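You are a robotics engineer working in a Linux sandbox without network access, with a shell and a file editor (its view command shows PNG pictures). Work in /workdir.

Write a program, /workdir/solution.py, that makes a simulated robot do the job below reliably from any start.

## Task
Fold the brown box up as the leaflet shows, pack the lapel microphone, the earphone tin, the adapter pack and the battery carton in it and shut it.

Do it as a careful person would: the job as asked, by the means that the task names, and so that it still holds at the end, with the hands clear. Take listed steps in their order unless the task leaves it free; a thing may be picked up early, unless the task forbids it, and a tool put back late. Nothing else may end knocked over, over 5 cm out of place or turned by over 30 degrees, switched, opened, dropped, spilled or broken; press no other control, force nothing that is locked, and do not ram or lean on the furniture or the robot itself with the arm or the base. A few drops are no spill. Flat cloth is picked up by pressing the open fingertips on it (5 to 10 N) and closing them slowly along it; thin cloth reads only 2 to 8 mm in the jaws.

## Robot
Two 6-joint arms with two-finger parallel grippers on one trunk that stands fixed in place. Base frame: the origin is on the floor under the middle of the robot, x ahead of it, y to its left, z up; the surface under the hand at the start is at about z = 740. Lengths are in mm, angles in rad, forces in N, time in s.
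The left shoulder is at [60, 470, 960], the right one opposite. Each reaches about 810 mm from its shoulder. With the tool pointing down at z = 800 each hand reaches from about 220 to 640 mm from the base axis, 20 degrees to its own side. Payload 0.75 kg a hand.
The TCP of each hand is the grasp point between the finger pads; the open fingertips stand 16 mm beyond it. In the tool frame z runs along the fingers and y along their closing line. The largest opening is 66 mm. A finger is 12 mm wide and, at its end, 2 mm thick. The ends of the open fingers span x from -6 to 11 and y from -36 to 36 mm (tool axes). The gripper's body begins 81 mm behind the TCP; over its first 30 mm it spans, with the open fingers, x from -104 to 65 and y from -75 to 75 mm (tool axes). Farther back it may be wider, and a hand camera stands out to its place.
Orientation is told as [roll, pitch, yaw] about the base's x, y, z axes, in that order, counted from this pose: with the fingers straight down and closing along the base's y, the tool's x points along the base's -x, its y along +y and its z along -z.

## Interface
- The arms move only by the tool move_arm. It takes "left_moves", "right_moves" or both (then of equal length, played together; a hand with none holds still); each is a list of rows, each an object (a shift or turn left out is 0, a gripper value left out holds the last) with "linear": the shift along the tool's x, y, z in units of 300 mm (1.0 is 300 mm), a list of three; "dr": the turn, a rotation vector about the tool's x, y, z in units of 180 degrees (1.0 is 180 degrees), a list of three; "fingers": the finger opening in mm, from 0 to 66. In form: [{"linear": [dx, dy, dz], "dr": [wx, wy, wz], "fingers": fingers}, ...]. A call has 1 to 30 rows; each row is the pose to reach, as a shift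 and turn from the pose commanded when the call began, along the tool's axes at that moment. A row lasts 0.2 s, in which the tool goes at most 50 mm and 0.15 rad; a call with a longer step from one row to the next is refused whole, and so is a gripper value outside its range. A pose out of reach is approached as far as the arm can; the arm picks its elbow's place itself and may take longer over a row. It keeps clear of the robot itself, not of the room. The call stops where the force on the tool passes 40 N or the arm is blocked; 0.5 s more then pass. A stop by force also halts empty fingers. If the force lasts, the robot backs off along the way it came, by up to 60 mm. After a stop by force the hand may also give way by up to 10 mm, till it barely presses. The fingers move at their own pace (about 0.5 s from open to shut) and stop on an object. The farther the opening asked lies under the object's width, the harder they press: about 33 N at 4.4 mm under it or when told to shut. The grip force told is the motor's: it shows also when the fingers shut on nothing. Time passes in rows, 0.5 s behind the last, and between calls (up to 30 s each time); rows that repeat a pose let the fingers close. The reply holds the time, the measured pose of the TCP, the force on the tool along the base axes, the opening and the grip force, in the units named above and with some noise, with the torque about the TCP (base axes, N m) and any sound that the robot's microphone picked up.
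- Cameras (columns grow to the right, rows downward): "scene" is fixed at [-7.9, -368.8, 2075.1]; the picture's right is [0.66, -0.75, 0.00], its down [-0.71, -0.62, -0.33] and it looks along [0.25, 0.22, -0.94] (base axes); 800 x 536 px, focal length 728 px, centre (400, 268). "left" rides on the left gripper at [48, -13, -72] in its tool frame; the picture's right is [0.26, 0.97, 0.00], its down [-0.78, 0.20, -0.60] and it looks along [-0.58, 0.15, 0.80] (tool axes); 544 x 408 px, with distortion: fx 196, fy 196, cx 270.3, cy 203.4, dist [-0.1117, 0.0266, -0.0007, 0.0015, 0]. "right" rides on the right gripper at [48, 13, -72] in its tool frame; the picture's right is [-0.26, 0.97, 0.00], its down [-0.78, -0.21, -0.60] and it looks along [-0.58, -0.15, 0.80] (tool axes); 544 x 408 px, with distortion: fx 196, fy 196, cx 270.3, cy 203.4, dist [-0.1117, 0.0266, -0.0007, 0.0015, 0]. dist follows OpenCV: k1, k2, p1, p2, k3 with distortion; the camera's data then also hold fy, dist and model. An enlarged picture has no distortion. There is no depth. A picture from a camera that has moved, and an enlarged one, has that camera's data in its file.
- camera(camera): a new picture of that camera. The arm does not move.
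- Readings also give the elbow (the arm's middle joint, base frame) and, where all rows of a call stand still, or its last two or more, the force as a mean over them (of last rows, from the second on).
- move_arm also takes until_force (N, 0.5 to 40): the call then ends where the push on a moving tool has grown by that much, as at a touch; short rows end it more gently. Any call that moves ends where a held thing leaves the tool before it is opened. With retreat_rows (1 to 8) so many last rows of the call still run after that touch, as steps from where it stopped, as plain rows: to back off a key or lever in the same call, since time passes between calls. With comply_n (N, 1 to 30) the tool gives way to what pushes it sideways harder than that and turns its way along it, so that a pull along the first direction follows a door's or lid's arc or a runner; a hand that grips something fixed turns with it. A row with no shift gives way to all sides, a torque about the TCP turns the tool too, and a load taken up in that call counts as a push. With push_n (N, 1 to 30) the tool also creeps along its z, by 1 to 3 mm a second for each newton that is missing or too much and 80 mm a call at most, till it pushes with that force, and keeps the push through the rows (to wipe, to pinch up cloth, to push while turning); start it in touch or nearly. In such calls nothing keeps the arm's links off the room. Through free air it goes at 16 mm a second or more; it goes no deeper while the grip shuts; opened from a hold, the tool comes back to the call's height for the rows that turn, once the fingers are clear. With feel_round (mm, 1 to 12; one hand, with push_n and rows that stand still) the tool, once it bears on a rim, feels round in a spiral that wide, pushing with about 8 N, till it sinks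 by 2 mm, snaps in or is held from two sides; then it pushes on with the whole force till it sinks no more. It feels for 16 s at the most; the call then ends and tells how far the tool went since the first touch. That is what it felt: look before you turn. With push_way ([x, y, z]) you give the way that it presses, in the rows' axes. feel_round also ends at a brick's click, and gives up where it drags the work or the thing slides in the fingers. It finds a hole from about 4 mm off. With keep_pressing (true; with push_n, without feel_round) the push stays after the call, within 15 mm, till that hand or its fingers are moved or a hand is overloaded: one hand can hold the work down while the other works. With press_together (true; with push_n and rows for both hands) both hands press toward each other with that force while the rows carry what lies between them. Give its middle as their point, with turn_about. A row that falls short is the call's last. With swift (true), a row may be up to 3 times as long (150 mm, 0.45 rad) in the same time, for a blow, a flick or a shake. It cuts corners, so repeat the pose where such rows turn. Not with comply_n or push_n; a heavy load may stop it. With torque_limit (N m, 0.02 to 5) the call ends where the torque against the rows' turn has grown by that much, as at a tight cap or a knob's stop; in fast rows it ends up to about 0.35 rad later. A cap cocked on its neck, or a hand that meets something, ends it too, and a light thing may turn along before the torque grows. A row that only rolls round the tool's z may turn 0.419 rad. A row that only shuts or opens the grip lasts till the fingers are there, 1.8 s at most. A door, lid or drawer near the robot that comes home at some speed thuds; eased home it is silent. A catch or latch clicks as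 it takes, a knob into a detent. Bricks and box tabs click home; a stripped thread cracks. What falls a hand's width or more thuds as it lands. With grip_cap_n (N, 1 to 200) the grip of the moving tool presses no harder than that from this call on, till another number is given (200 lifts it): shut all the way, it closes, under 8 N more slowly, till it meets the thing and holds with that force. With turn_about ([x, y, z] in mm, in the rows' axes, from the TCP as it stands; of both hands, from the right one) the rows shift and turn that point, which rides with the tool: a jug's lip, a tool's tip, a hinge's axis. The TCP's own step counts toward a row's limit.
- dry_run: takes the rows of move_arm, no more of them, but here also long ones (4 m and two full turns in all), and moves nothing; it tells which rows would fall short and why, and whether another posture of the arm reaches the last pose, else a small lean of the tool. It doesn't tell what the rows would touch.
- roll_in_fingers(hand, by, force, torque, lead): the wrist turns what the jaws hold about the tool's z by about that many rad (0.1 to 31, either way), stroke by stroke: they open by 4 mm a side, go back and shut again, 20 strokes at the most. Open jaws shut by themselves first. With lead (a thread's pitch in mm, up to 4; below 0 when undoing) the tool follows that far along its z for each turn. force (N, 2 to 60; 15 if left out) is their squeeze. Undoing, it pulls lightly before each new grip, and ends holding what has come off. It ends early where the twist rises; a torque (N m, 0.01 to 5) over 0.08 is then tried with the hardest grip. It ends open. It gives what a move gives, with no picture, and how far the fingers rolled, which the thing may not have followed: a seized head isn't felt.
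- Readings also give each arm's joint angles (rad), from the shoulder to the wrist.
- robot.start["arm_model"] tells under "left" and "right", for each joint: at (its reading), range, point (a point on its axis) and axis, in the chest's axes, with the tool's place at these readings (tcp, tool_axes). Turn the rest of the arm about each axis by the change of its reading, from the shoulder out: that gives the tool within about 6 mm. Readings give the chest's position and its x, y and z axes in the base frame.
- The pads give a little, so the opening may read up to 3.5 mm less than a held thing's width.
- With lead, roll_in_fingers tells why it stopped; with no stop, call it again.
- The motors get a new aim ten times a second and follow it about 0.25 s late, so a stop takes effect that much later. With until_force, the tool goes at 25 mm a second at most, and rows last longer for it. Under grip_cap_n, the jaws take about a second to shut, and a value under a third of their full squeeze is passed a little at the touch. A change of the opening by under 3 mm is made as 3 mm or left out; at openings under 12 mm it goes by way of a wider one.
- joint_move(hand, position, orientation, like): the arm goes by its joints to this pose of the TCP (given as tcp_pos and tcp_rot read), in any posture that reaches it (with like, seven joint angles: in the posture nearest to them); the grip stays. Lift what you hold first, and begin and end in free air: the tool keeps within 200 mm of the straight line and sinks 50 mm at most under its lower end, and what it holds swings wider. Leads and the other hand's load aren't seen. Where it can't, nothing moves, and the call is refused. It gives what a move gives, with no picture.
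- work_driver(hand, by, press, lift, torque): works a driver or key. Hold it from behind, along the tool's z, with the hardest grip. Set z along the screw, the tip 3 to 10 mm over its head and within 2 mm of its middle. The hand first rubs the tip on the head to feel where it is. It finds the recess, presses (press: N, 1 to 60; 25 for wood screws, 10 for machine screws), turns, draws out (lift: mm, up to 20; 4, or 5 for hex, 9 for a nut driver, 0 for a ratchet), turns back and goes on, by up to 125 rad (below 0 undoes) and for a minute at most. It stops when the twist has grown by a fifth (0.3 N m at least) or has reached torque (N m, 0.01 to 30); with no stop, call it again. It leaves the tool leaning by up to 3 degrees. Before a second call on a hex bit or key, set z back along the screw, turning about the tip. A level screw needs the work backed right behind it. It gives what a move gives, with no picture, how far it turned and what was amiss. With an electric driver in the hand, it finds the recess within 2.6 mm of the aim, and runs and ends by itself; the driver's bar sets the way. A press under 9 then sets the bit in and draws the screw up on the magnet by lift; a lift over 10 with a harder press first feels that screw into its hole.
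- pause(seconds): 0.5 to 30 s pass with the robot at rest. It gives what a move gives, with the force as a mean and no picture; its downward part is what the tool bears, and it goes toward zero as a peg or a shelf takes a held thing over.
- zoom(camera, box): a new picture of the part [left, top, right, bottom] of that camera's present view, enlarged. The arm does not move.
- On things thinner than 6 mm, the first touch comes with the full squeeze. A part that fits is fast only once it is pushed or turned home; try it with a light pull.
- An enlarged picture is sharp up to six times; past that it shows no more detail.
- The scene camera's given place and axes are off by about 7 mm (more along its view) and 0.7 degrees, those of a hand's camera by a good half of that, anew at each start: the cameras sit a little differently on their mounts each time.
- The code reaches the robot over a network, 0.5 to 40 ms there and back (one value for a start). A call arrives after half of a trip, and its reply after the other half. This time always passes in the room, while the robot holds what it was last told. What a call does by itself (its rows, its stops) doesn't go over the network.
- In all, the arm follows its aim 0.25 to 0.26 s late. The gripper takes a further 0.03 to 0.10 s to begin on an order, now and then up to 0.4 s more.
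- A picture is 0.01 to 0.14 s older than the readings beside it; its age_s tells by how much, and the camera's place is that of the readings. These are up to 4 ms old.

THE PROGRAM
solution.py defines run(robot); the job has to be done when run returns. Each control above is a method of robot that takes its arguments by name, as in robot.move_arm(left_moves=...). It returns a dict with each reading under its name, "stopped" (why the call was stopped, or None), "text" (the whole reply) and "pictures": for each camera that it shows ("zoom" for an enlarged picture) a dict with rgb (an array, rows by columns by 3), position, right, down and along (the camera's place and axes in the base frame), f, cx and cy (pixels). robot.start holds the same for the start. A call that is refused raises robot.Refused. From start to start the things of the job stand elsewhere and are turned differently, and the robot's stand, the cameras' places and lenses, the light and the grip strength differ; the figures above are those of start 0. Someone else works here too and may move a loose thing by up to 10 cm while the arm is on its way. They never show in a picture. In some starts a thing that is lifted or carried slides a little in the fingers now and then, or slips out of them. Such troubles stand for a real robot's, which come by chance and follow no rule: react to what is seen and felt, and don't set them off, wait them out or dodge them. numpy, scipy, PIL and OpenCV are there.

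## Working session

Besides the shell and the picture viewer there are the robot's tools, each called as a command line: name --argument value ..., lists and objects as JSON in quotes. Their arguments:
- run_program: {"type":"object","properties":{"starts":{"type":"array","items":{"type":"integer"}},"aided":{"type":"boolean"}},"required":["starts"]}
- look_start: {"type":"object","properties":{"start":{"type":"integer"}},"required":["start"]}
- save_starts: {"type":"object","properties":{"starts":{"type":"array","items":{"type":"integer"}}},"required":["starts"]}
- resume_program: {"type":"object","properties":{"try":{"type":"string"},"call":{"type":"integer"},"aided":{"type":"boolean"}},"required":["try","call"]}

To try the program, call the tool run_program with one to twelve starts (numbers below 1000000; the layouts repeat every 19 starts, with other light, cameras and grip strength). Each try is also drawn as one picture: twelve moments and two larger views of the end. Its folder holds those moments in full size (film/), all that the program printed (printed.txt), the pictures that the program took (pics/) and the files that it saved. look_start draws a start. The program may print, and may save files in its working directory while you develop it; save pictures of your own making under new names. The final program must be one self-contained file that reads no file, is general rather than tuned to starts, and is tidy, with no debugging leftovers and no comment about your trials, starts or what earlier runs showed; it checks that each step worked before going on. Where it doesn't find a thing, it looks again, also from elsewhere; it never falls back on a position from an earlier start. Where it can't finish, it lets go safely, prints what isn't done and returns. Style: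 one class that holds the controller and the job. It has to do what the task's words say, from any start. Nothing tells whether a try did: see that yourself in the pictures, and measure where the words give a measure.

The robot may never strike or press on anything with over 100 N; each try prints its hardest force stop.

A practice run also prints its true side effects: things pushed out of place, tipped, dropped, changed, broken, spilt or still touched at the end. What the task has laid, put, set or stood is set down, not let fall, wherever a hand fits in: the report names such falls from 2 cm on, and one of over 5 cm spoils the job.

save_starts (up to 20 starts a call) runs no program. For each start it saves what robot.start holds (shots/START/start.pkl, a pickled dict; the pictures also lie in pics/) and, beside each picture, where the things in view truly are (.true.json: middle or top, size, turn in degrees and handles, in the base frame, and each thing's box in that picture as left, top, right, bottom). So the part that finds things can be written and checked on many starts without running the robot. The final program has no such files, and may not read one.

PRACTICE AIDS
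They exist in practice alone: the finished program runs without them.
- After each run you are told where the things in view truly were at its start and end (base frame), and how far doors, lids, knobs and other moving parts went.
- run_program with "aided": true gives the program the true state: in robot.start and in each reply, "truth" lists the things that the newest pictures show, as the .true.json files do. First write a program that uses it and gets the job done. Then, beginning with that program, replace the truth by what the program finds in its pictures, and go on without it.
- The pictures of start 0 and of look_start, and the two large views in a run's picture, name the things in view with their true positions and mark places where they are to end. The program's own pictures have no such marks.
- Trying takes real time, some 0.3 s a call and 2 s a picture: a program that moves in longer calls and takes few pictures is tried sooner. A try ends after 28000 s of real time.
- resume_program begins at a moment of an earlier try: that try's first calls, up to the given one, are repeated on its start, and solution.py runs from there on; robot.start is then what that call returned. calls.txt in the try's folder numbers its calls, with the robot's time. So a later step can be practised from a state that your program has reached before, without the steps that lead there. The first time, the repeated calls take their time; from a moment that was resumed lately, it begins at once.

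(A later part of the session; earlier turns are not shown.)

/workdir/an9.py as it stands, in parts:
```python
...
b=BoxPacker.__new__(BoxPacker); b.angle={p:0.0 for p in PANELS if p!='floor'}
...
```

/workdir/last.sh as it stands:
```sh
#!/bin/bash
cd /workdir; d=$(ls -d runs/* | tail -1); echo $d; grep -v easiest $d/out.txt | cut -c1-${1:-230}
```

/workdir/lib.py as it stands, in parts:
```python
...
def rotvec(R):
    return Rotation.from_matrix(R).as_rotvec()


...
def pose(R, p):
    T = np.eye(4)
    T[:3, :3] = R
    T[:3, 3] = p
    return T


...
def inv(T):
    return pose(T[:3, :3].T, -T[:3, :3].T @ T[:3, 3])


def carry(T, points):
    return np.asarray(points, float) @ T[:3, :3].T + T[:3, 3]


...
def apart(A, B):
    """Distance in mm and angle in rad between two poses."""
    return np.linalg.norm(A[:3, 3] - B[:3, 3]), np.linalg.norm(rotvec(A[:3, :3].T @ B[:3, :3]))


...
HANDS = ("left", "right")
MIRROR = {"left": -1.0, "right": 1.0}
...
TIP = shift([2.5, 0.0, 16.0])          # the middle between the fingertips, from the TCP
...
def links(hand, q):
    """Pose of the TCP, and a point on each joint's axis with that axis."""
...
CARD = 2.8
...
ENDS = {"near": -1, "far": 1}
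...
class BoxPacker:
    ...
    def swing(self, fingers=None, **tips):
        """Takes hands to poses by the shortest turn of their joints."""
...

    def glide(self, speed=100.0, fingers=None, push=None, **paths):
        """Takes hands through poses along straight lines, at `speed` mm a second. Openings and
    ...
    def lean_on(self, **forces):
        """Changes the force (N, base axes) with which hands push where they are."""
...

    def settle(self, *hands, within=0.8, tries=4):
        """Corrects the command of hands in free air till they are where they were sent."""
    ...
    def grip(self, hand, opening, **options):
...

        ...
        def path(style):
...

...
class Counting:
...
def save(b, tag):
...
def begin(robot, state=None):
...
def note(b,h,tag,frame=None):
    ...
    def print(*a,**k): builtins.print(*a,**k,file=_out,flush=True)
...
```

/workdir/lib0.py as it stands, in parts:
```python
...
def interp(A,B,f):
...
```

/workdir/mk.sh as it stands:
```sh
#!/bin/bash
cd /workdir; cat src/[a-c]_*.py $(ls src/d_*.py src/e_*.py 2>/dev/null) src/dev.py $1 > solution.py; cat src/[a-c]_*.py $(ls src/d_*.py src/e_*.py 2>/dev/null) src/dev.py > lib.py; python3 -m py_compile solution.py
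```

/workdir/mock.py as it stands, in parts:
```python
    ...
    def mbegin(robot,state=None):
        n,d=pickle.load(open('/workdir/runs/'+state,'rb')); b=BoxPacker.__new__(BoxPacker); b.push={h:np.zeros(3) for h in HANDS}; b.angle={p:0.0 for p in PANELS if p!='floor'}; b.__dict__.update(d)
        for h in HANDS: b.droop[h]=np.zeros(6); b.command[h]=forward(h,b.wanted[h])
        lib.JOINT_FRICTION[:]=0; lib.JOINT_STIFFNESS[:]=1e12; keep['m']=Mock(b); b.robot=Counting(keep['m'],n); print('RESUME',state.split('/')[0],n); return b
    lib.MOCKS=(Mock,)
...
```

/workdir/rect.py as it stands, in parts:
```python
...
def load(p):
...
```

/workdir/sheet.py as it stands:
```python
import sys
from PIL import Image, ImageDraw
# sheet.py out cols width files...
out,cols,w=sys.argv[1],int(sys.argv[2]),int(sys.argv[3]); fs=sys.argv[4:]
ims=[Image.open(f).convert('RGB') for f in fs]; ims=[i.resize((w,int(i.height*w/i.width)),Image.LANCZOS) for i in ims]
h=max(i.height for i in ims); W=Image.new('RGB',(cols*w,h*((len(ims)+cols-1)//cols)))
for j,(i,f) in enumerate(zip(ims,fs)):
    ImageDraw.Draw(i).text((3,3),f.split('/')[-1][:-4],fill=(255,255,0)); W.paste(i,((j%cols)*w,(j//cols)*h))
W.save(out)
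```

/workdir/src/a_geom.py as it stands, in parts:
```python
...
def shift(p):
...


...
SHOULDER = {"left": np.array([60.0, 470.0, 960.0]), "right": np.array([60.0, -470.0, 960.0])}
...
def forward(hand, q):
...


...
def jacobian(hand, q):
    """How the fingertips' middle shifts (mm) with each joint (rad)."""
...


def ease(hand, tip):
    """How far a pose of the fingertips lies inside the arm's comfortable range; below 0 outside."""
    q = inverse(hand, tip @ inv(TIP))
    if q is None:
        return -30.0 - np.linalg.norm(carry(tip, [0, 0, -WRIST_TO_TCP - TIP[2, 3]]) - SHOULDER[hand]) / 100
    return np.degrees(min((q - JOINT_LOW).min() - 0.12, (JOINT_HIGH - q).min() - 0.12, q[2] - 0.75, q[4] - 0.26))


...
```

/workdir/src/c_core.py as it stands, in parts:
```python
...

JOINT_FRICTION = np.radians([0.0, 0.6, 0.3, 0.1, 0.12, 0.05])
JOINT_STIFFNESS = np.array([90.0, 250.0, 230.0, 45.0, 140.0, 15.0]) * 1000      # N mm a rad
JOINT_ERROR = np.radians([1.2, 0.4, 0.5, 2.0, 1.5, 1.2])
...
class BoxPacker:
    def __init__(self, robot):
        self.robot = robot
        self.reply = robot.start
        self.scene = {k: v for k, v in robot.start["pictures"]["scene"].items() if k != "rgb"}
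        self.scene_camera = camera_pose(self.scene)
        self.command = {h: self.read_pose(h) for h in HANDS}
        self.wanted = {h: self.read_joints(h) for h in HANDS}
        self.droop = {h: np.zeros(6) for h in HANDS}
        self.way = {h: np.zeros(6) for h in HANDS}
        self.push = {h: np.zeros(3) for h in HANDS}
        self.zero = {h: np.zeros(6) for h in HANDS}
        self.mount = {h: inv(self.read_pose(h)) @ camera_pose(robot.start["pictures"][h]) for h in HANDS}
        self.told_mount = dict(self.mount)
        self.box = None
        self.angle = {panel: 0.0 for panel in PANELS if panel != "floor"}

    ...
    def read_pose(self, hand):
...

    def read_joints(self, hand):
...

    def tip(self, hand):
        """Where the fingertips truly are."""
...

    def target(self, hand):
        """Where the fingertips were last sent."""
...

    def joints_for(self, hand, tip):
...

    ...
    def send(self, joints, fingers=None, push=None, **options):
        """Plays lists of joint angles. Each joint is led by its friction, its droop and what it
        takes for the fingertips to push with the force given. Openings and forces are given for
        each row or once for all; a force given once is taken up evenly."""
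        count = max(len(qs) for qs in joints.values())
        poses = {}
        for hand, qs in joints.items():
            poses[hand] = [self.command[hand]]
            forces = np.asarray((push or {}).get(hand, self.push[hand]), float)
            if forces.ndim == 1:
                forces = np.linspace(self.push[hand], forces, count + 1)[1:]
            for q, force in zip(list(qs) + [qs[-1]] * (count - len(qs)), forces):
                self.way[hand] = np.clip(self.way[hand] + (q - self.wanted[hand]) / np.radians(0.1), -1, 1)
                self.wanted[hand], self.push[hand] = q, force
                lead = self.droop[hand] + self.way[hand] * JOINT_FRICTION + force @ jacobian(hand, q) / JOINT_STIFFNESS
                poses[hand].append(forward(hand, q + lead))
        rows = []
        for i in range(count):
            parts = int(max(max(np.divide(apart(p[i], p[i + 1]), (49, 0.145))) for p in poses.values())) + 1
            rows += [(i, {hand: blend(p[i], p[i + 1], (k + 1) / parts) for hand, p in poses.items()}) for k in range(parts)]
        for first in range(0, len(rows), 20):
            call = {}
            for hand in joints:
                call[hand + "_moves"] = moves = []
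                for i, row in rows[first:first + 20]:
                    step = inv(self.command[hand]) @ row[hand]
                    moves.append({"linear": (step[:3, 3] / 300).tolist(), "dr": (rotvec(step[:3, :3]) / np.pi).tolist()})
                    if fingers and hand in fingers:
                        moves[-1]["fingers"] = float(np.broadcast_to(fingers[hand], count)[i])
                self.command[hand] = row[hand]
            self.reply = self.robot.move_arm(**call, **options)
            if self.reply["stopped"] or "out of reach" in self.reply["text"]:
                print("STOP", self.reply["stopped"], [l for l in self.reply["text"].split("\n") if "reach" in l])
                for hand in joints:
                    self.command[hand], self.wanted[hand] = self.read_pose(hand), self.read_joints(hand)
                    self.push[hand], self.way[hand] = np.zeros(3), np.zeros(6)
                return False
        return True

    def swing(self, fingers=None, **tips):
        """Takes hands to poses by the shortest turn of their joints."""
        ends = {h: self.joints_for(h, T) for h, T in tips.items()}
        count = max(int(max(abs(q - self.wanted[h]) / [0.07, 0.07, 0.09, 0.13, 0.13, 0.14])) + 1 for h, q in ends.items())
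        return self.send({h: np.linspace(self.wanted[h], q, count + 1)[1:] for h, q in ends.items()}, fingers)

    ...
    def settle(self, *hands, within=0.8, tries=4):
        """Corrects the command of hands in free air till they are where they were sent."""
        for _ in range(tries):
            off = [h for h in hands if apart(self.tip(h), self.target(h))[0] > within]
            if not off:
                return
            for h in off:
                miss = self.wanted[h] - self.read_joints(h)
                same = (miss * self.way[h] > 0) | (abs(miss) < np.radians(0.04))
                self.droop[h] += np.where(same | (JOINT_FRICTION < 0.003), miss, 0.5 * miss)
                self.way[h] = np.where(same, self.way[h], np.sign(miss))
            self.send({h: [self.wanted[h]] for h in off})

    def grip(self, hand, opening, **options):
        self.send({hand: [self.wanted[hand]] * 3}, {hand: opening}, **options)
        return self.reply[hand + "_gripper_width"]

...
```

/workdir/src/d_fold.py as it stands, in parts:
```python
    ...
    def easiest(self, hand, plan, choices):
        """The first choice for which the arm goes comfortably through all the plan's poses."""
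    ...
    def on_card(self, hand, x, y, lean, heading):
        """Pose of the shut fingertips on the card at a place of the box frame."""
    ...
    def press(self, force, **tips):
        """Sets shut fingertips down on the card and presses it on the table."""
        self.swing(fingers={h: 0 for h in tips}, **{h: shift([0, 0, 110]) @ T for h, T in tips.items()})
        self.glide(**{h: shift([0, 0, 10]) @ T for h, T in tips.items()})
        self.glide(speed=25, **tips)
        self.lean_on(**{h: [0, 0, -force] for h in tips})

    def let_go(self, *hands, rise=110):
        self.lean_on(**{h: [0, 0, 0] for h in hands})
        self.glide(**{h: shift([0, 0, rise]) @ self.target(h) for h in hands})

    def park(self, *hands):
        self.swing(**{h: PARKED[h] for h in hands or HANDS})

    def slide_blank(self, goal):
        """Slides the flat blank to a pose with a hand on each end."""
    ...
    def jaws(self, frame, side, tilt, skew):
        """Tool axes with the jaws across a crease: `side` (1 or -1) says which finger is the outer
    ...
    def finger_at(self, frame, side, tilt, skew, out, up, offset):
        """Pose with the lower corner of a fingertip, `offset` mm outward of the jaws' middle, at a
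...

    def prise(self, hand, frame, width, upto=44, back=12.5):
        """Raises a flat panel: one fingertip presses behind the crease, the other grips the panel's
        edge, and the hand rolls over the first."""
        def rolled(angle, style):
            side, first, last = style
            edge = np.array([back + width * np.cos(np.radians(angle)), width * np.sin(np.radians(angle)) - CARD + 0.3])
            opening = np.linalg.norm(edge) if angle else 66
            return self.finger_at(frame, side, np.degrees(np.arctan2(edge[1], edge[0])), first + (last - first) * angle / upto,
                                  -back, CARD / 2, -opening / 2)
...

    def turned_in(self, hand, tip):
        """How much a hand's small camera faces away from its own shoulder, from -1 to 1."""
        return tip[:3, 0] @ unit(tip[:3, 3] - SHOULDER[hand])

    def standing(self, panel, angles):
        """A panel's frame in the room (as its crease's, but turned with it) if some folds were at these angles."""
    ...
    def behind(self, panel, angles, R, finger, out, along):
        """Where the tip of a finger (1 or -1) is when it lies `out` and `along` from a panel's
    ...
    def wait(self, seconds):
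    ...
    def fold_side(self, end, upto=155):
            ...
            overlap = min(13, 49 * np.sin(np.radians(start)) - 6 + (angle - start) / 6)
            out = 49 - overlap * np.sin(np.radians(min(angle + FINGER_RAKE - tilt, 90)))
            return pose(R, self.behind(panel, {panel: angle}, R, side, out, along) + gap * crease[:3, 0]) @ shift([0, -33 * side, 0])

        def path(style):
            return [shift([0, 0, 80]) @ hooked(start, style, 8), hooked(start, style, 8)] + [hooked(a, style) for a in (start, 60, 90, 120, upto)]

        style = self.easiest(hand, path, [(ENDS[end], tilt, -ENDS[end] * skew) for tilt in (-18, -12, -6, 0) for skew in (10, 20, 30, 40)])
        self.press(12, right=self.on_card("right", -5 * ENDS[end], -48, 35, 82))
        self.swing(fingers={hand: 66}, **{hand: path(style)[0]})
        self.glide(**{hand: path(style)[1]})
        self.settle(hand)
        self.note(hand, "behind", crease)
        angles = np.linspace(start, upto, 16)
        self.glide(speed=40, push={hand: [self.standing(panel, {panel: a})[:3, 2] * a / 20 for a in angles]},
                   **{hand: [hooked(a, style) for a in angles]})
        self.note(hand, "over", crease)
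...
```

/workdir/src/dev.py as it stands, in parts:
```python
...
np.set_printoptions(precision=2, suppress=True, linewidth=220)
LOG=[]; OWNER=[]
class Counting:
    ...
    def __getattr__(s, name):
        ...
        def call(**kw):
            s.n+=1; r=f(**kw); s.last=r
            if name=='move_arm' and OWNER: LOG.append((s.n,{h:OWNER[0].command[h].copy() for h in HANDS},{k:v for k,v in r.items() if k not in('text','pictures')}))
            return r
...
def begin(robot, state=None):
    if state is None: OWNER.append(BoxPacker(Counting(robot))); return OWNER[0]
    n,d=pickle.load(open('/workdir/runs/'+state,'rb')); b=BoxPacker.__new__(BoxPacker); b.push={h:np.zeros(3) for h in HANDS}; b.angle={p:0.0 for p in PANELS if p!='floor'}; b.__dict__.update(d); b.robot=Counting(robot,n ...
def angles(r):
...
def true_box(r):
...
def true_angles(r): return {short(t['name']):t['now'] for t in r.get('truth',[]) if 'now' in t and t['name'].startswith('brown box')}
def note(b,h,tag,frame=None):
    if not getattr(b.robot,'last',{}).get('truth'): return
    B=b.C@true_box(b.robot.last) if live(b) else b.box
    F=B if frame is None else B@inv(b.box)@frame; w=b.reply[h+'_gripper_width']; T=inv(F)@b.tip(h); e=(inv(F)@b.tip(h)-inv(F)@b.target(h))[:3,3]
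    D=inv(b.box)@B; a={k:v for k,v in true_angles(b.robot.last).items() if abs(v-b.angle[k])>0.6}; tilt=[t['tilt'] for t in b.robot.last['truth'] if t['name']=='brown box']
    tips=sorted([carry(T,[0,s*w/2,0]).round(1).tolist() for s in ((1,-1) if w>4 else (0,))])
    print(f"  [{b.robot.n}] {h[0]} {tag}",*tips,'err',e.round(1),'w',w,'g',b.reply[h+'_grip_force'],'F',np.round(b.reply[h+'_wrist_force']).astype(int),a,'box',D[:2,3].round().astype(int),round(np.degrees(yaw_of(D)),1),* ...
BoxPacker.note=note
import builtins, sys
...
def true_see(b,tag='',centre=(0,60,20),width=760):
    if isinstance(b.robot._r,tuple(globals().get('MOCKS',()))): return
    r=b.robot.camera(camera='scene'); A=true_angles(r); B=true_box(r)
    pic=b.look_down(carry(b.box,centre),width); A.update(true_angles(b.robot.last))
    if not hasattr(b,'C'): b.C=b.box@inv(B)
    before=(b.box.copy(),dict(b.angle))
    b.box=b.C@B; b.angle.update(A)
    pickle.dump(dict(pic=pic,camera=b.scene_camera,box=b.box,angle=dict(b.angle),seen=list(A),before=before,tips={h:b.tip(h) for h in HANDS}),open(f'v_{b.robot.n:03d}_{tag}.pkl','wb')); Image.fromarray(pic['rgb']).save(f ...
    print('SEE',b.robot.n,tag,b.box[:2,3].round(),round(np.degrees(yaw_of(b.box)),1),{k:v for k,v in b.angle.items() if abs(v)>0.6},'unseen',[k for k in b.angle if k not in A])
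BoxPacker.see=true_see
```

```bash
cd /workdir; cat > tmp/t.py <<'EOF'
import sys; sys.path.insert(0,'/workdir')
from lib import *
# error of the TCP (pos, rot*200) as J @ joint errors, with features
for st in (1,7,14):
  D=pickle.load(open(f'runs/019_start{st}/fr.pkl','rb'))
  for hand in HANDS:
    A=[];y=[]
    for h,q,s,C,Rd,F in D:
        if h!=hand: continue
        T,P,ax=links(h,q); J=np.vstack([np.cross(ax,(T@TIP)[:3,3]-P).T,ax.T*100])
        e=np.r_[((Rd@TIP)-(C@TIP))[:3,3],100*rotvec(Rd[:3,:3]@C[:3,:3].T)]
        g=np.cross(ax,(0.7*P[3]+0.3*T[:3,3])-P)[:,2]  # lever of the hand's weight
        l2=-np.cross(ax[1],0.3*P[2]+0.5*P[3]+0.2*T[:3,3]-P[1])[2]/400; l3=-g[2]/250; l5=-np.cross(ax[4],T[:3,3]-P[4])[2]/100; l4=-np.cross(ax[3],T[:3,3]-P[4])[2]/100
        cols=[-J[:,i]*s[i] for i in range(6)]+[-J[:,1]*s[1]*(l2-1),-J[:,2]*s[2]*(l3-1)]+[J[:,1]*l2,J[:,2]*l3,J[:,3]*l4,J[:,4]*l5]+[J[:,i] for i in range(6)]
        A.append(np.array(cols).T*np.pi/180); y.append(e)
    A=np.vstack(A); y=np.concatenate(y); x=np.linalg.lstsq(A,y,rcond=None)[0]; r=(y-A@x).reshape(-1,6)
    print(st,hand[0],'fric',x[:6],'slope',x[6:8],'sag',x[8:12],'const',x[12:],'raw',y.reshape(-1,6).std(0).round(1),'res',r.std(0).round(1))
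EOF
python3 tmp/t.py
```

```text
1 l fric [0.12 0.78 0.36 0.12 0.2  0.15] slope [ 0.51 -0.16] sag [ 0.79  0.29 -0.27  0.36] const [ 0.05 -0.47 -0.29  0.3   0.01  0.03] raw [2.2 1.9 7.7 1.1 1.3 0.4] res [0.8 0.8 0.8 0.3 0.3 0.2]
1 r fric [0.14 0.85 0.43 0.14 0.22 0.15] slope [ 0.83 -0.11] sag [ 0.72  0.75 -0.17  0.16] const [-0.08 -0.16 -0.86 -0.34  0.09 -0.01] raw [2.5 2.5 7.6 1.1 1.3 0.6] res [0.6 0.7 0.8 0.3 0.2 0.2]
7 l fric [0.15 0.85 0.47 0.14 0.18 0.19] slope [ 0.65 -0.07] sag [ 1.08 -0.72 -0.07 -0.23] const [-0.07 -0.78  0.84  0.48  0.19 -0.24] raw [3.1 1.9 8.  1.1 1.4 0.5] res [0.8 0.7 0.6 0.3 0.4 0.2]
7 r fric [0.1  0.83 0.44 0.11 0.25 0.18] slope [ 0.62 -0.04] sag [ 1.23  0.01 -0.25  0.17] const [-0.1  -0.61 -0.1  -0.25  0.11 -0.06] raw [3.  1.8 7.9 1.  1.5 0.4] res [0.6 0.8 0.7 0.3 0.2 0.2]
14 l fric [0.15 0.81 0.39 0.19 0.17 0.21] slope [0.64 0.07] sag [ 1.27 -0.46 -0.41 -0.05] const [ 0.05 -0.97  0.49  0.26  0.27  0.08] raw [2.6 2.4 7.6 1.1 1.5 0.5] res [1.  1.2 0.9 0.2 0.3 0.3]
14 r fric [0.11 0.82 0.33 0.17 0.13 0.15] slope [0.47 0.24] sag [ 1.54 -0.37  0.03  0.17] const [ 0.   -0.95  0.21 -0.14  0.21  0.01] raw [2.6 2.2 7.7 1.  1.4 0.4] res [0.9 0.7 0.8 0.2 0.2 0.2]
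```

```bash
cd /workdir; cat > tmp/t.py <<'EOF'
import sys; sys.path.insert(0,'/workdir')
from lib import *
D=sum([pickle.load(open(f'runs/019_start{st}/fr.pkl','rb')) for st in (1,7,14)],[])
for mode in range(3):
    A=[];y=[];L=[]
    for h,q,s,C,Rd,F in D:
        T,P,ax=links(h,q); J=np.vstack([np.cross(ax,(T@TIP)[:3,3]-P).T,ax.T*100])
        e=np.r_[((Rd@TIP)-(C@TIP))[:3,3],100*rotvec(Rd[:3,:3]@C[:3,:3].T)]
        l=np.hypot(*(P[3]-P[0])[:2])/500; L.append(l)
        cols=[-J[:,i]*s[i] for i in (0,2,3,4,5)]+[-J[:,1]*s[1]*l,J[:,1]*l]
        if mode>0: cols+=[-J[:,1]*s[1],J[:,1],J[:,2],J[:,4]]
        if mode>1: cols+=[J[:,2]*l,J[:,4]*l,J[:,3]*np.sin(q[3]),J[:,3]*MIRROR[h]]
        A.append(np.array(cols).T*np.pi/180); y.append(e)
    A=np.vstack(A); y=np.concatenate(y); x=np.linalg.lstsq(A,y,rcond=None)[0]; r=(y-A@x).reshape(-1,6)
    print(x,'res',r.std(0).round(2),r.mean(0).round(1),abs(r).max(0).round(1),min(L),max(L))
EOF
python3 tmp/t.py
```

```text
[0.12 0.4  0.15 0.18 0.17 0.87 0.48] res [1.14 1.04 1.47 0.36 0.39 0.25] [-0.3 -0.9  0.2 -0.8  0.2  0.1] [3.1 3.7 3.9 1.8 1.3 0.7] 0.5522077656052257 1.1261512616662925
[ 0.12  0.4   0.15  0.17  0.17  0.66  1.04  0.2  -0.53 -0.05  0.2 ] res [1.14 0.96 1.34 0.35 0.36 0.25] [ 0.  -0.9 -0.  -0.8 -0.   0.1] [3.1 3.4 3.  1.8 1.  0.7] 0.5522077656052257 1.1261512616662925
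[ 0.12  0.4   0.14  0.18  0.18  0.66  1.08  0.2  -0.58 -0.01  0.41 -0.01 -0.27  0.31 -0.38] res [0.94 0.98 1.3  0.33 0.34 0.26] [ 0.  -0.  -0.  -0.3 -0.  -0.2] [2.9 2.6 3.1 1.3 0.9 1. ] 0.5522077656052257 1.1261512616662925
```

```bash
cd /workdir; python3 - <<'EOF'
s=open('src/c_core.py').read()
s=s.replace("JOINT_FRICTION = np.radians([0.0, 0.6, 0.3, 0.1, 0.12, 0.05])\n","")
s=s.replace("self.droop = {h: np.zeros(6) for h in HANDS}","self.trim = {h: np.zeros(3) for h in HANDS}")
s=s.replace('''                lead = self.droop[hand] + self.way[hand] * JOINT_FRICTION + force @ jacobian(hand, q) / JOINT_STIFFNESS
                poses[hand].append(forward(hand, q + lead))''','''                lead = lag(hand, q, self.way[hand]) + force @ jacobian(hand, q) / JOINT_STIFFNESS
                poses[hand].append(shift(self.trim[hand]) @ forward(hand, q + lead))''')
s=s.replace("Each joint is led by its friction, its droop and what it\n        takes","Each joint is led by its lag and by what it\n        takes")
s=s.replace('''        ends = {h: self.joints_for(h, T) for h, T in tips.items()}
''','''        ends = {h: self.joints_for(h, T) for h, T in tips.items()}
        self.trim.update({h: np.zeros(3) for h in tips})
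''')
i=s.index("            for h in off:\n"); j=s.index("            self.send({h: [self.wanted[h]] for h in off})")
s=s[:i]+'''            for h in off:
                miss = (self.target(h) - self.tip(h))[:3, 3]
                turn = self.joints_for(h, shift(miss) @ self.target(h)) - self.wanted[h]
                self.way[h] = np.clip(self.way[h] + turn / np.radians(0.1), -1, 1)
                self.trim[h] = self.trim[h] + miss
'''+s[j:]
s=s.replace("self.push[hand], self.way[hand] = np.zeros(3), np.zeros(6)","self.push[hand], self.trim[hand], self.way[hand] = np.zeros(3), np.zeros(3), np.zeros(6)")
open('src/c_core.py','w').write(s)
s=open('src/a_geom.py').read()
s=s.replace('''def ease(hand, tip):''','''def lag(hand, q, way):
    """By how much the joints stay behind their aim, from friction (`way` says where each last
    turned, from -1 to 1) and from the arm's weight."""
    reach = np.linalg.norm((links(hand, q)[1][3] - SHOULDER[hand])[:2]) / 500
    friction = np.array([0.12, 0.2 + 0.66 * reach, 0.4, 0.15, 0.18, 0.17])
    return np.radians(way * friction - [0, 1.05 * reach - 0.55, 0, -0.35 * MIRROR[hand], 0.2, 0])


def ease(hand, tip):''')
open('src/a_geom.py','w').write(s)
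s=open('src/dev.py').read()
s=s.replace("b.push={h:np.zeros(3) for h in HANDS}; b.angle","b.trim={h:np.zeros(3) for h in HANDS}; b.push={h:np.zeros(3) for h in HANDS}; b.angle")
s=s.replace("s.n+=1; r=f(**kw); s.last=r\n","s.n+=1; r=f(**kw); s.last=r; KNOWN.update(true_angles(r))\n")
s=s.replace("LOG=[]; OWNER=[]","LOG=[]; OWNER=[]; KNOWN={}")
s=s.replace("A=true_angles(r); B=true_box(r)","A=KNOWN; B=true_box(r)").replace("; A.update(true_angles(b.robot.last))","")
s=s.replace("a={k:v for k,v in true_angles(b.robot.last).items() if abs(v-b.angle[k])>0.6}","a={k:v for k,v in KNOWN.items() if abs(v-SHOWN.get(k,b.angle[k]))>0.9}; SHOWN.update(a)").replace("KNOWN={}","KNOWN={}; SHOWN={}")
s=s.replace(",'unseen',[k for k in b.angle if k not in A])",")")
open('src/dev.py','w').write(s)
s=open('mock.py').read()
s=s.replace("b.droop[h]=np.zeros(6); ","").replace("b.push={h:np.zeros(3) for h in HANDS};","b.trim={h:np.zeros(3) for h in HANDS}; b.push={h:np.zeros(3) for h in HANDS};").replace("lib.JOINT_FRICTION[:]=0;","lib.lag=lambda *a:0;")
open('mock.py','w').write(s)
EOF
grep -n "TIP\b" src/c_core.py | head -3; python3 sheet.py tmp/a.png 2 800 runs/018_start14/s_197_back.png runs/018_start14/film/10*.png
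```

```text
44:        return forward(hand, self.read_joints(hand) + self.zero[hand]) @ TIP
48:        return forward(hand, self.wanted[hand] + self.zero[hand]) @ TIP
51:        q = inverse(hand, tip @ inv(TIP))
```

View /workdir/tmp/a.png

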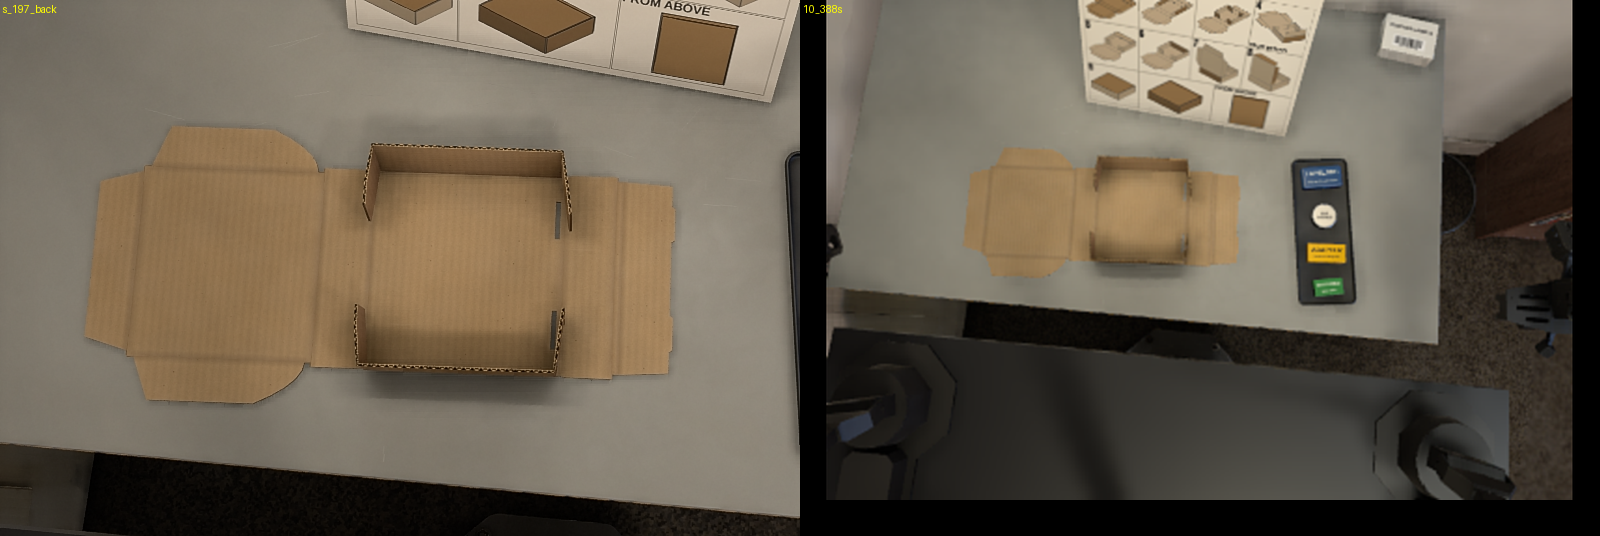

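```bash
cd /workdir; python3 - <<'EOF'
s=open('src/d_fold.py').read()
i=s.index('    def prise('); j=s.index('    def turned_in(')
s=s[:i]+'''    def astride(self, frame, side, skew, inner, outer):
        """Pose and opening with the inner and the outer fingertip at places (out, up) across a crease."""
        out, up = np.subtract(outer, inner)
        opening = np.hypot(out, up)
        return self.finger_at(frame, side, np.degrees(np.arctan2(up, out)), skew, *inner, -opening / 2), opening

    def prise(self, hand, frame, width, upto=36, back=12.5):
        """Raises a flat panel: one fingertip presses behind the crease, the other grips the panel's
        edge, and the hand rolls over the first."""
        def rolled(angle, style):
            side, first, last = style
            a = np.radians(angle)
            edge = (width * np.cos(a), width * np.sin(a) - CARD / 2 + 0.3) if angle else (66 - back, -CARD / 2 + 0.3)
            return self.astride(frame, side, first + (last - first) * angle / upto, (-back, CARD / 2), edge)[0]

        skews = range(-40, 41, 10)
        styles = sorted(((side, a, b) for side in (1, -1) for a in skews for b in skews),
                        key=lambda k: 2 * abs(k[1]) + abs(k[1] - k[2]) + 8 * self.turned_in(hand, rolled(0, (k[0], 0, 0))))
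        style = self.easiest(hand, lambda k: [shift([0, 0, 70]) @ rolled(0, k)] + [rolled(a, k) for a in np.linspace(0, upto, 6)], styles)
        start = rolled(0, style)
        self.swing(fingers={hand: 66}, **{hand: shift([0, 0, 70]) @ start})
        self.glide(**{hand: shift([0, 0, 9]) @ start})
        self.glide(speed=15, **{hand: shift([0, 0, 3]) @ start})
        self.settle(hand)
        self.glide(speed=15, **{hand: start})
        self.lean_on(**{hand: [0, 0, -17]})
        self.note(hand, "down", frame)
        self.grip(hand, 0, grip_cap_n=12)
        self.note(hand, "shut", frame)
        for a in (upto / 2, upto):
            self.glide(speed=40, **{hand: [rolled(b, style) for b in np.linspace(a - upto / 2 + 1, a, 4)]})
            self.note(hand, a, frame)
        self.wait(3)
        self.glide(speed=40, push={hand: [0, 0, -8]}, **{hand: [rolled(a, style) for a in np.linspace(upto, 0.6 * upto, 4)]})
        self.note(hand, "back", frame)
        self.lean_on(**{hand: [0, 0, 0]})
        self.grip(hand, 66, grip_cap_n=200)
        self.note(hand, "open", frame)
        self.glide(**{hand: self.target(hand) @ shift([0, 0, -70])})

'''+s[j:]
s+='''
    def raise_front_wall(self):
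        """Gets a fingertip under the prised edge and ploughs the front wall upright."""
        hand, crease = "right", self.crease("front wall")

        def plough(style, places):
            side, skew = style
            return [self.finger_at(crease, side, -40, skew, out, up, 33) for out, up in places]

        under, along, away = [(112, 60), (110, 3)], [(93, 3), (84, 28), (72, 40), (35, 38), (2, 36)], [(48, 36), (100, 100)]
        style = self.easiest(hand, lambda k: plough(k, under + along + away), self.either_way(hand, crease, (0, 10, -10, 20, -20, 30, -30)))
        above, beside = plough(style, under)
        self.swing(fingers={hand: 66}, **{hand: above})
        self.glide(**{hand: beside})
        self.settle(hand)
        self.note(hand, "beside", crease)
        for T in plough(style, along):
            self.glide(speed=40, **{hand: T})
            self.note(hand, "plough", crease)
        self.wait(8)
        self.glide(speed=60, **{hand: plough(style, away)})
        self.note(hand, "away", crease)

    def either_way(self, hand, frame, skews):
        """Ways to set the jaws across a crease, first those with the small camera toward the shoulder."""
        sides = sorted((1, -1), key=lambda side: self.turned_in(hand, pose(self.jaws(frame, side, 0, 0), frame[:3, 3])))
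        return [(side, skew) for skew in skews for side in sides]

    def roll_inner_wall(self):
        """Backs the front wall with one fingertip, rolls the inner wall over with the other and
        squeezes the two walls together."""
        hand, crease = "right", self.crease("front wall")

        def rolling(angle, style):
            """The hand's pose and opening."""
            wall = self.standing("inner wall", {"front wall": 90, "wall top": angle / 2, "inner wall": angle / 2})
            inner = carry(inv(crease) @ wall, [np.interp(angle, [50, 180], [26, 30]), 0, -CARD / 2])[::2]
            return self.astride(crease, *style, inner, (CARD / 2, np.interp(angle, [50, 135], [29, 19])))

        angles = np.linspace(55, 180, 11)
        outward = crease[:3, 0]

        def path(style):
            return [shift(85 * outward + [0, 0, 30]) @ rolling(55, style)[0]] + [rolling(a, style)[0] for a in angles]

        style = self.easiest(hand, path, self.either_way(hand, crease, (0, 10, -10, 20, -20, 30, -30)))
        poses, openings = zip(*[rolling(a, style) for a in angles])
        self.swing(fingers={hand: openings[0]}, **{hand: path(style)[0]})
        self.glide(**{hand: shift(75 * outward) @ poses[0]})
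        self.note(hand, "before", crease)
        self.glide(speed=40, push={hand: -4 * outward}, **{hand: poses[0]})
        self.note(hand, "up", crease)
        for i in range(1, 11, 2):
            self.glide(speed=40, fingers={hand: openings[i:i + 2]}, **{hand: list(poses[i:i + 2])})
            self.note(hand, f"roll {angles[i + 1]:.0f} {openings[i + 1]:.1f}", crease)
        self.grip(hand, 0)
        self.note(hand, "shut", crease)
        print(self.reply["text"])
        self.wait(8)
        self.send({hand: [self.wanted[hand]] * 3}, {hand: 30}, {hand: [0, 0, 0]})
        self.note(hand, "open", crease)
        self.glide(**{hand: shift([0, 0, 90]) @ self.target(hand)})
        self.note(hand, "off", crease)
'''
open('src/d_fold.py','w').write(s)
EOF
cat > e10.py <<'EOF'
def run(robot):
    b=begin(robot,'018_start14/state_back.pkl'); b.angle.update({'near side':87,'far side':78.1,'near front ear':84.3,'far front ear':81})
    b.press(12,left=b.on_card('left',0,48,35,-82))
    b.prise('right',b.crease('wall top'),52.8,upto=32,back=8); save(b,'prised')
    b.raise_front_wall(); save(b,'raised'); b.angle.update({'front wall':53})
    b.roll_inner_wall()
    b.let_go('left'); b.park(); b.see('wall'); save(b,'wall')
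EOF
./mk.sh e10.py; python3 mock.py e10.py
```

```text
RESUME 018_start14 197
  easiest right (-1, 0, 30) 3.1
  easiest right (-1, 0) 12.6
  easiest right (-1, 20) -1.0

MOCK {'right q5': (12.7, 29), 'right lim': (10.0, 13), 'r near front ear/rail': (7.7, 12), 'r inner wall/cam': (1.4, 27), 'r inner wall/rail': (-2.0, 29)}
```

resume_program --try "018_start14" --call 197 --aided true

```text
start 14: the program ran to its end; ended at 487 s after 48 calls; force stops 0; side effects: none; picture: runs/020_start14/film.png
truly, at the start (base frame, mm): brown box middle [427.0, 28.0, 741.0], turned -6.0 degrees; lapel microphone middle [560.0, -266.0, 754.0], turned -80.0 degrees; brown box inside top [427.0, 30.0, 743.0], turned -6.0 degrees; earphone tin middle [480.0, -276.0, 754.0], turned -83.0 degrees; adapter pack middle [405.0, -284.0, 754.0], turned -86.0 degrees; battery carton middle [339.0, -292.0, 753.0], turned -79.0 degrees; goods tray middle [453.0, -279.0, 745.0], turned -83.0 degrees; brown box left side middle [307.0, 42.0, 741.0], turned to 0.0 degrees (shut 90.0, open 0.0); brown box left front ear middle [294.0, -75.0, 741.0], turned to -0.0 degrees (shut 90.0, open 0.0); brown box front wall middle [414.0, -87.0, 741.0], turned to -0.0 degrees (shut 90.0, open 0.0); brown box inner wall middle [408.0, -142.0, 741.0], turned to 0.0 degrees (shut 90.0, open 0.0); brown box wall top middle [411.0, -115.0, 741.0], turned to -0.0 degrees (shut 90.0, open 0.0); brown box left back ear middle [320.0, 157.0, 741.0], turned to 0.0 degrees (shut 90.0, open 0.0); brown box back wall middle [440.0, 144.0, 741.0], turned to -0.0 degrees (shut 90.0, open 0.0); brown box right side middle [548.0, 14.0, 741.0], turned to 0.0 degrees (shut 90.0, open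 0.0); brown box right front ear middle [534.0, -102.0, 741.0], turned to -0.0 degrees (shut 90.0, open 0.0)
truly, at the end (base frame, mm): brown box middle [444.0, 162.0, 741.0], turned 3.0 degrees; lapel microphone middle [560.0, -266.0, 754.0], turned -80.0 degrees; brown box inside top [444.0, 164.0, 743.0], turned 3.0 degrees; earphone tin middle [480.0, -276.0, 754.0], turned -83.0 degrees; adapter pack middle [405.0, -284.0, 754.0], turned -86.0 degrees; battery carton middle [339.0, -292.0, 753.0], turned -79.0 degrees; brown box lid flap middle [426.0, 496.0, 742.0], turned to 0.3 degrees (shut 90.0, open 0.0); brown box left lid wing middle [320.0, 386.0, 742.0], turned to 0.5 degrees (shut 90.0, open 0.0); brown box lid middle [432.0, 389.0, 741.0], turned to -0.0 degrees (shut 90.0, open 0.0); brown box left back ear middle [369.0, 250.0, 767.0], turned to 82.8 degrees (shut 90.0, open 0.0); brown box right lid wing middle [542.0, 399.0, 742.0], turned to 0.3 degrees (shut 90.0, open 0.0); goods tray middle [453.0, -279.0, 745.0], turned -83.0 degrees; brown box back wall middle [438.0, 278.0, 741.0], turned to 0.0 degrees (shut 90.0, open 0.0); brown box right back ear middle [514.0, 257.0, 771.0], turned to 85.3 degrees (shut 90.0, open 0.0); brown box left side middle [347.0, 157.0, 766.0], turned to 87.0 degrees (shut 90.0, open 0.0)
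truly, parts that move: brown box left side turns from 90 (shut) to 0 (open) degrees: 0 at the start, 0 to 91.3 on the way, 87 at the end; brown box left front ear turns from 90 (shut) to 0 (open) degrees: -0 at the start, -22.8 to 142.1 on the way, 83.5 at the end; brown box front wall turns from 90 (shut) to 0 (open) degrees: -0 at the start, -0.2 to 35.9 on the way, 17.2 at the end; brown box inner wall turns from 90 (shut) to 0 (open) degrees: 0 at the start, -0.1 to 45.4 on the way, 24.4 at the end; brown box wall top turns from 90 (shut) to 0 (open) degrees: -0 at the start, -0 to 19.9 on the way, 8.5 at the end; brown box left back ear turns from 90 (shut) to 0 (open) degrees: 0 at the start, -22.8 to 147.1 on the way, 82.8 at the end; brown box back wall turns from 90 (shut) to 0 (open) degrees: -0 at the start, -0 to 0.6 on the way, 0 at the end; brown box right side turns from 90 (shut) to 0 (open) degrees: 0 at the start, 0 to 82.7 on the way, 78 at the end
```

```bash
cd /workdir; ./last.sh 250
```

```text
runs/020_start14
  [208] r down [-6.5, 0.1, 0.8] [59.5, 0.6, -1.7] err [ 1.6 -0.2 -0.6] w 66.1 g 0.0 F [-4 -4 21] {} box [0 0] -0.1
  [209] r shut [-4.7, -0.3, 0.7] [52.6, -0.5, -1.8] err [-0.9 -0.9 -0.7] w 57.4 g 10.8 F [ 7  6 21] {} box [0 0] -0.1
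  [210] r 16.0 [-5.3, 0.0, 2.2] [50.1, 0.0, 13.5] err [ 1.5 -6.  -1. ] w 56.5 g 12.1 F [-4 -3 27] {'wall top': 8.8, 'inner wall': 8.7} box [0 0] -0.1
  [211] r 32 [-5.6, -0.1, 4.2] [43.6, -0.5, 27.6] err [ 2.  -5.7 -0.8] w 54.5 g 10.3 F [-11 -14  28] {'near front ear': 94.5, 'wall top': 15.4, 'inner wall': 18.8} box [0 0] -0.1
  [213] r back [1.5, 0.8, 3.3] [49.8, 0.0, 15.8] err [ 5.2 -4.6 -1. ] w 49.9 g 10.0 F [1 3 6] {'near front ear': 84.4, 'wall top': 6.9, 'inner wall': 13.1} box [0 0] 0.1
STOP stopped in row 3 (right hand): the held thing left the tool; the commanded pose is now the measured one []
  [215] r open [0.7, 2.2, 3.6] [64.4, -0.1, 19.9] err [-0.2  0.4 -0.4] w 65.8 g 0.0 F [ 2  2 -2] {'wall top': 3.2, 'inner wall': 6.3} box [3 1] 1.3
== saved prised call 216 t 425.5
  [221] r beside [60.7, -6.9, 45.5] [111.1, -8.1, 2.6] err [-0.  -0.7 -0.2] w 66.1 g 0.0 F [-6 -3  2] {} box [3 1] 1.3
  [222] r plough [46.9, -5.4, 45.7] [97.2, -6.6, 2.8] err [3.1 1.  0. ] w 66.1 g 0.1 F [-5 -5  3] {} box [3 1] 1.4
  [223] r plough [42.0, -4.8, 67.4] [92.5, -6.8, 24.8] err [ 6.6  2.3 -3.1] w 66.1 g 0.0 F [ 1  0 -6] {'front wall': 8.0, 'wall top': 7.6, 'inner wall': 10.3} box [4 2] 1.6
  [224] r plough [36.6, -3.9, 79.3] [87.1, -6.3, 36.6] err [11.2  5.3 -3.3] w 66.1 g 0.1 F [ 2 -3 -6] {'front wall': 11.9, 'wall top': 11.1, 'inner wall': 13.6} box [5 4] 2.2
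  [225] r plough [8.2, 0.2, 79.5] [58.7, -2.7, 37.0] err [15.  10.4 -1. ] w 66.1 g 0.1 F [ -8 -10   1] {'front wall': 25.6, 'wall top': 10.2, 'inner wall': 12.5} box [7 9] 2.6 tilt 1
  [226] r plough [-8.1, 0.9, 74.2] [42.5, -2.1, 31.8] err [15.7 10.7 -4.2] w 66.1 g 0.0 F [ -8 -11   3] {'near back ear': 83.0, 'front wall': 35.9, 'wall top': 6.0, 'inner wall': 7.5} box [ 7 25] 2.5
  [228] r away [80.8, -2.5, 141.9] [131.1, -2.5, 98.9] err [ 1.5  0.4 -0.8] w 66.1 g 0.1 F [ 9  6 -4] {'front wall': 16.8, 'wall top': 4.1} box [ 3 30] -0.1
== saved raised call 228 t 449.4
  [230] r before [80.3, 0.6, 76.5] [105.2, 0.6, 33.2] err [-2.5 -1.8  4.1] w 49.9 g 0.1 F [-4 -2  3] {} box [ 3 30] -0.1
  [231] r up [39.0, -0.7, 76.8] [64.1, 0.0, 33.4] err [-6.6 -6.1  4.3] w 50.2 g 0.8 F [-5 -6  4] {'front wall': 23.9} box [ 2 68] -0.9
  [232] r roll 80 47.3 [32.1, -0.6, 64.1] [63.8, 0.1, 29.0] err [-8.1 -6.   2.4] w 47.3 g 0.2 F [ 1  0 -5] {'front wall': 22.4} box [ 2 69] -0.9
  [233] r roll 105 42.0 [29.6, -1.2, 55.1] [62.8, -0.2, 30.3] err [-9.2 -5.8  6.2] w 41.5 g 0.5 F [-6 -7  3] {'front wall': 26.0, 'wall top': 5.8, 'inner wall': 8.5} box [ 2 70] -0.7
  [234] r roll 130 33.9 [37.6, -0.7, 41.8] [67.6, 0.2, 26.2] err [-9.7 -6.   5.2] w 33.9 g 0.4 F [-7 -9  1] {} box [ 2 75] -0.9
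  [235] r roll 155 22.4 [50.6, -0.7, 32.1] [72.3, -0.3, 26.1] err [-9.6 -5.7  5.4] w 22.6 g 0.7 F [-7 -9  1] {} box [ 2 80] -0.6
  [236] r roll 180 9.7 [51.7, -0.6, 32.3] [61.6, -0.5, 32.0] err [-16.9  -7.9  11.2] w 9.9 g 6.5 F [-6 -9  4] {'near front ear': 83.5, 'far front ear': 80.1, 'front wall': 20.9, 'wall top': 17.5, 'inner wall': 33.5} box [ 0 77] -0.6
  [237] r shut [53.1, -0.3, 29.7] err [-16.5  -7.8   8.8] w 3.5 g 9.7 F [2 3 3] {'front wall': 17.8, 'wall top': 19.9, 'inner wall': 44.5} box [-2 73] -0.1
t: 468.7
left_tcp_pos: [455.1, 148.9, 765.5]
left_tcp_rot: [0.019, -0.632, -1.356]
left_wrist_force: [0.2, -0.3, 1.1]
left_mean force: [-0.24, 0.31, 0.44]
left_moment: [-0.01, 0.03, -0.01]
left_gripper_width: 0.0
left_grip_force: 20.6
left_joint angles: [0.515, 0.663, 0.0, 1.798, 1.15, 0.487, -1.833]
left_elbow: [261.9, 356.0, 1160.0]
right_tcp_pos: [446.6, 21.2, 788.4]
right_tcp_rot: [0.049, -0.382, 0.031]
right_wrist_force: [1.6, 3.1, 3.2]
right_mean force: [1.65, 2.49, 3.79]
right_moment: [0.08, 0.1, -0.2]
right_gripper_width: 3.5
right_grip_force: 9.7
right_joint angles: [0.993, 1.019, 0.0, 0.866, -0.33, 1.016, 1.093]
right_elbow: [216.9, -230.0, 1065.9]
right joints allow a turn about the tool's z of: [1.92, -4.014]
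chest position: [0.0, -0.1, 960.0]
chest axes: [[1.0, 0.0, 0.0], [0.0, 1.0, 0.0], [0.0, 0.0, 1.0]]
  [239] r open [49.0, 6.3, 25.9] [79.4, 6.7, 25.7] err [-5.5 -0.9  4.9] w 30.4 g 0.6 F [2 3 2] {'wall top': 8.8, 'inner wall': 25.0} box [-2 73] -0.1
  [240] r off [51.1, 5.6, 112.6] [81.5, 6.0, 112.6] err [-3.3 -1.6  1.7] w 30.4 g 0.0 F [ 2  2 -4] {} box [-2 73] -0.1
SEE 245 wall [442. 162.] 2.9 {'front wall': 17.2, 'wall top': 8.5, 'inner wall': 24.4, 'near side': 87.0, 'near front ear': 83.5, 'near back ear': 82.8, 'far side': 78.0, 'far front ear': 80.1, 'far back ear': 85.3}
== saved wall call 245 t 487.0
```

```bash
cd /workdir; python3 - <<'EOF'
s=open('src/c_core.py').read()
i=s.index('        count = max(len(qs) for qs in joints.values())'); j=s.index('        rows = []')
s=s[:i]+'''        count = max(len(qs) for qs in joints.values())
        forces = {}
        for hand in joints:
            force = np.asarray((push or {}).get(hand, self.push[hand]), float)
            forces[hand] = force if force.ndim == 2 else np.linspace(self.push[hand], force, count + 1)[1:]
        if self.holder and self.holder not in joints:
            forces[self.holder] = [0, 0, self.push[self.holder][2]] - sum(forces.values()) * [1, 1, 0]
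            joints = {**joints, self.holder: [self.wanted[self.holder]]}
        poses = {}
        for hand, qs in joints.items():
            poses[hand] = [self.command[hand]]
            for q, force in zip(list(qs) + [qs[-1]] * (count - len(qs)), forces[hand]):
                self.way[hand] = np.clip(self.way[hand] + (q - self.wanted[hand]) / np.radians(0.1), -1, 1)
                self.wanted[hand], self.push[hand] = q, force
                lead = lag(hand, q, self.way[hand]) + force @ jacobian(hand, q) / JOINT_STIFFNESS
                poses[hand].append(shift(self.trim[hand]) @ forward(hand, q + lead))
'''+s[j:]
i=s.index('                for hand in joints:\n                    self.command[hand], self.wanted'); j=s.index('                return False')
s=s[:i]+'''                for hand in HANDS:
                    self.command[hand] = self.read_pose(hand)
                    if hand != self.holder:
                        self.wanted[hand] = self.read_joints(hand)
                        self.push[hand], self.trim[hand], self.way[hand] = np.zeros(3), np.zeros(3), np.zeros(6)
'''+s[j:]
s=s.replace("        self.box = None\n","        self.holder = None\n        self.box = None\n")
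s=s.replace('''    def grip(self, hand''','''    def firmer(self, hand, limit):
        """The push, up to `limit` N, that would take a hand under a load to where it was sent."""
        J = jacobian(hand, self.wanted[hand])
        force = self.push[hand] + 0.9 * np.linalg.solve(J / JOINT_STIFFNESS @ J.T + 0.15 * np.eye(3), (self.target(hand) - self.tip(hand))[:3, 3])
        return force * min(1.0, limit / np.linalg.norm(force))

    def follow(self, hand, poses, openings=None, limit=11.0):
        """Takes a hand through poses against a load, pushing harder where it falls behind."""
        for i, T in enumerate(poses):
            self.glide(40, openings and {hand: [openings[i]]}, {hand: self.firmer(hand, limit)}, **{hand: T})
            self.note(hand, f"f{i} {self.push[hand].round()}", self.frame)

    def insist(self, hand, limit=11.0, within=1.5, tries=3):
        """Pushes on till a hand under a load is where it was sent."""
        for _ in range(tries):
            if apart(self.tip(hand), self.target(hand))[0] > within:
                self.lean_on(**{hand: self.firmer(hand, limit)})
                self.note(hand, f"insist {self.push[hand].round()}", self.frame)

    def grip(self, hand''')
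open('src/c_core.py','w').write(s)

s=open('src/d_fold.py').read()
s=s.replace('''        self.lean_on(**{h: [0, 0, -force] for h in tips})

    def let_go(self, *hands, rise=110):
''','''        self.lean_on(**{h: [0, 0, -force] for h in tips})

    def hold(self, hand, *place):
        """One hand holds the box down while the other works."""
        self.press(12, **{hand: self.on_card(hand, *place)})
        self.holder = hand

    def let_go(self, *hands, rise=110):
        self.holder = None
''')
i=s.index('        self.glide(speed=40, push={hand: [0, 0, -8]}'); j=s.index('        self.note(hand, "open", frame)')
s=s[:i]+'''        self.send({hand: [self.wanted[hand]] * 4}, {hand: 66}, {hand: [0, 0, 0]}, grip_cap_n=200)
'''+s[j:]
i=s.index('        for T in plough(style, along):'); j=s.index('        self.note(hand, "away", crease)')
s=s[:i]+'''        self.frame = crease
        self.follow(hand, plough(style, along))
        self.insist(hand)
        self.wait(8)
        self.glide(speed=60, push={hand: [[0, 0, 0]] * 2}, **{hand: plough(style, away)})
'''+s[j:]
s=s.replace("[(93, 3), (84, 28), (72, 40), (35, 38), (2, 36)]","[(93, 3), (88, 16), (82, 30), (72, 40), (55, 40), (35, 38), (18, 36), (2, 34)]")
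i=s.index('        self.glide(speed=40, push={hand: -4 * outward}'); j=s.index('        self.grip(hand, 0)\n        self.note(hand, "shut", crease)')
s=s[:i]+'''        self.frame = crease
        self.follow(hand, [shift(d * outward) @ poses[0] for d in (45, 25, 10)])
        self.follow(hand, poses, openings)
        self.insist(hand)
'''+s[j:]
s=s.replace('''        print(self.reply["text"])\n''','''        print([k for k in self.reply if "left" not in k and "right" not in k], [l for l in self.reply["text"].split("\\n") if not l.startswith(("left", "right", "chest"))])\n''')
s=s.replace('''        self.press(12, right=self.on_card("right", -5 * ENDS[end], -48, 35, 82))''','''        self.hold("right", -5 * ENDS[end], -48, 35, 82)''')
open('src/d_fold.py','w').write(s)
s=open('src/dev.py').read()
s=s.replace("b.trim={h:np.zeros(3) for h in HANDS}; b.push","b.holder=b.frame=None; b.trim={h:np.zeros(3) for h in HANDS}; b.push")
s=s.replace("BoxPacker.note=note","BoxPacker.note=note; BoxPacker.frame=None")
s=s.replace(""",'F',np.round(b.reply[h+'_wrist_force']).astype(int)""","").replace("'w',w,'g',b.reply[h+'_grip_force']","f'w{w:.0f} g{b.reply[h+\"_grip_force\"]:.0f}'" if False else "'w%.0f g%.0f'%(w,b.reply[h+'_grip_force'])")
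s=s.replace("carry(T,[0,s*w/2,0]).round(1).tolist()","carry(T,[0,s*w/2,0]).round().astype(int).tolist()").replace("'err',e.round(1)","'e',e.round().astype(int)")
open('src/dev.py','w').write(s)
s=open('mock.py').read()
s=s.replace("b.trim={h:np.zeros(3) for h in HANDS};","b.holder=None; b.trim={h:np.zeros(3) for h in HANDS};").replace("lib.JOINT_STIFFNESS[:]=1e12;","lib.JOINT_STIFFNESS[:]=1e12; BoxPacker.firmer=lambda *a:np.zeros(3);")
open('mock.py','w').write(s)
EOF
cat > e10.py <<'EOF'
def run(robot):
    b=begin(robot,'018_start14/state_back.pkl'); b.angle.update({'near side':87,'far side':78.1,'near front ear':84.3,'far front ear':81})
    b.hold('left',0,48,35,-82)
    b.prise('right',b.crease('inner wall',26),45.9,upto=35,back=4); save(b,'prised')
    b.raise_front_wall(); save(b,'raised'); b.angle.update({'front wall':53})
    b.roll_inner_wall()
    b.let_go('left'); b.park(); b.see('wall'); save(b,'wall')
EOF
./mk.sh e10.py; python3 mock.py e10.py
```

```text
RESUME 018_start14 197
  easiest right (-1, 0, 40) 1.5
  easiest right (-1, 0) 12.4
  easiest right (-1, 20) -1.0
['stopped', 'text', 't'] ['']
MOCK {'right q5': (12.7, 35), 'right lim': (8.4, 13), 'r near front ear/rail': (0.6, 12), 'r inner wall/cam': (0.5, 30), 'r inner wall/rail': (-2.0, 35)}
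```

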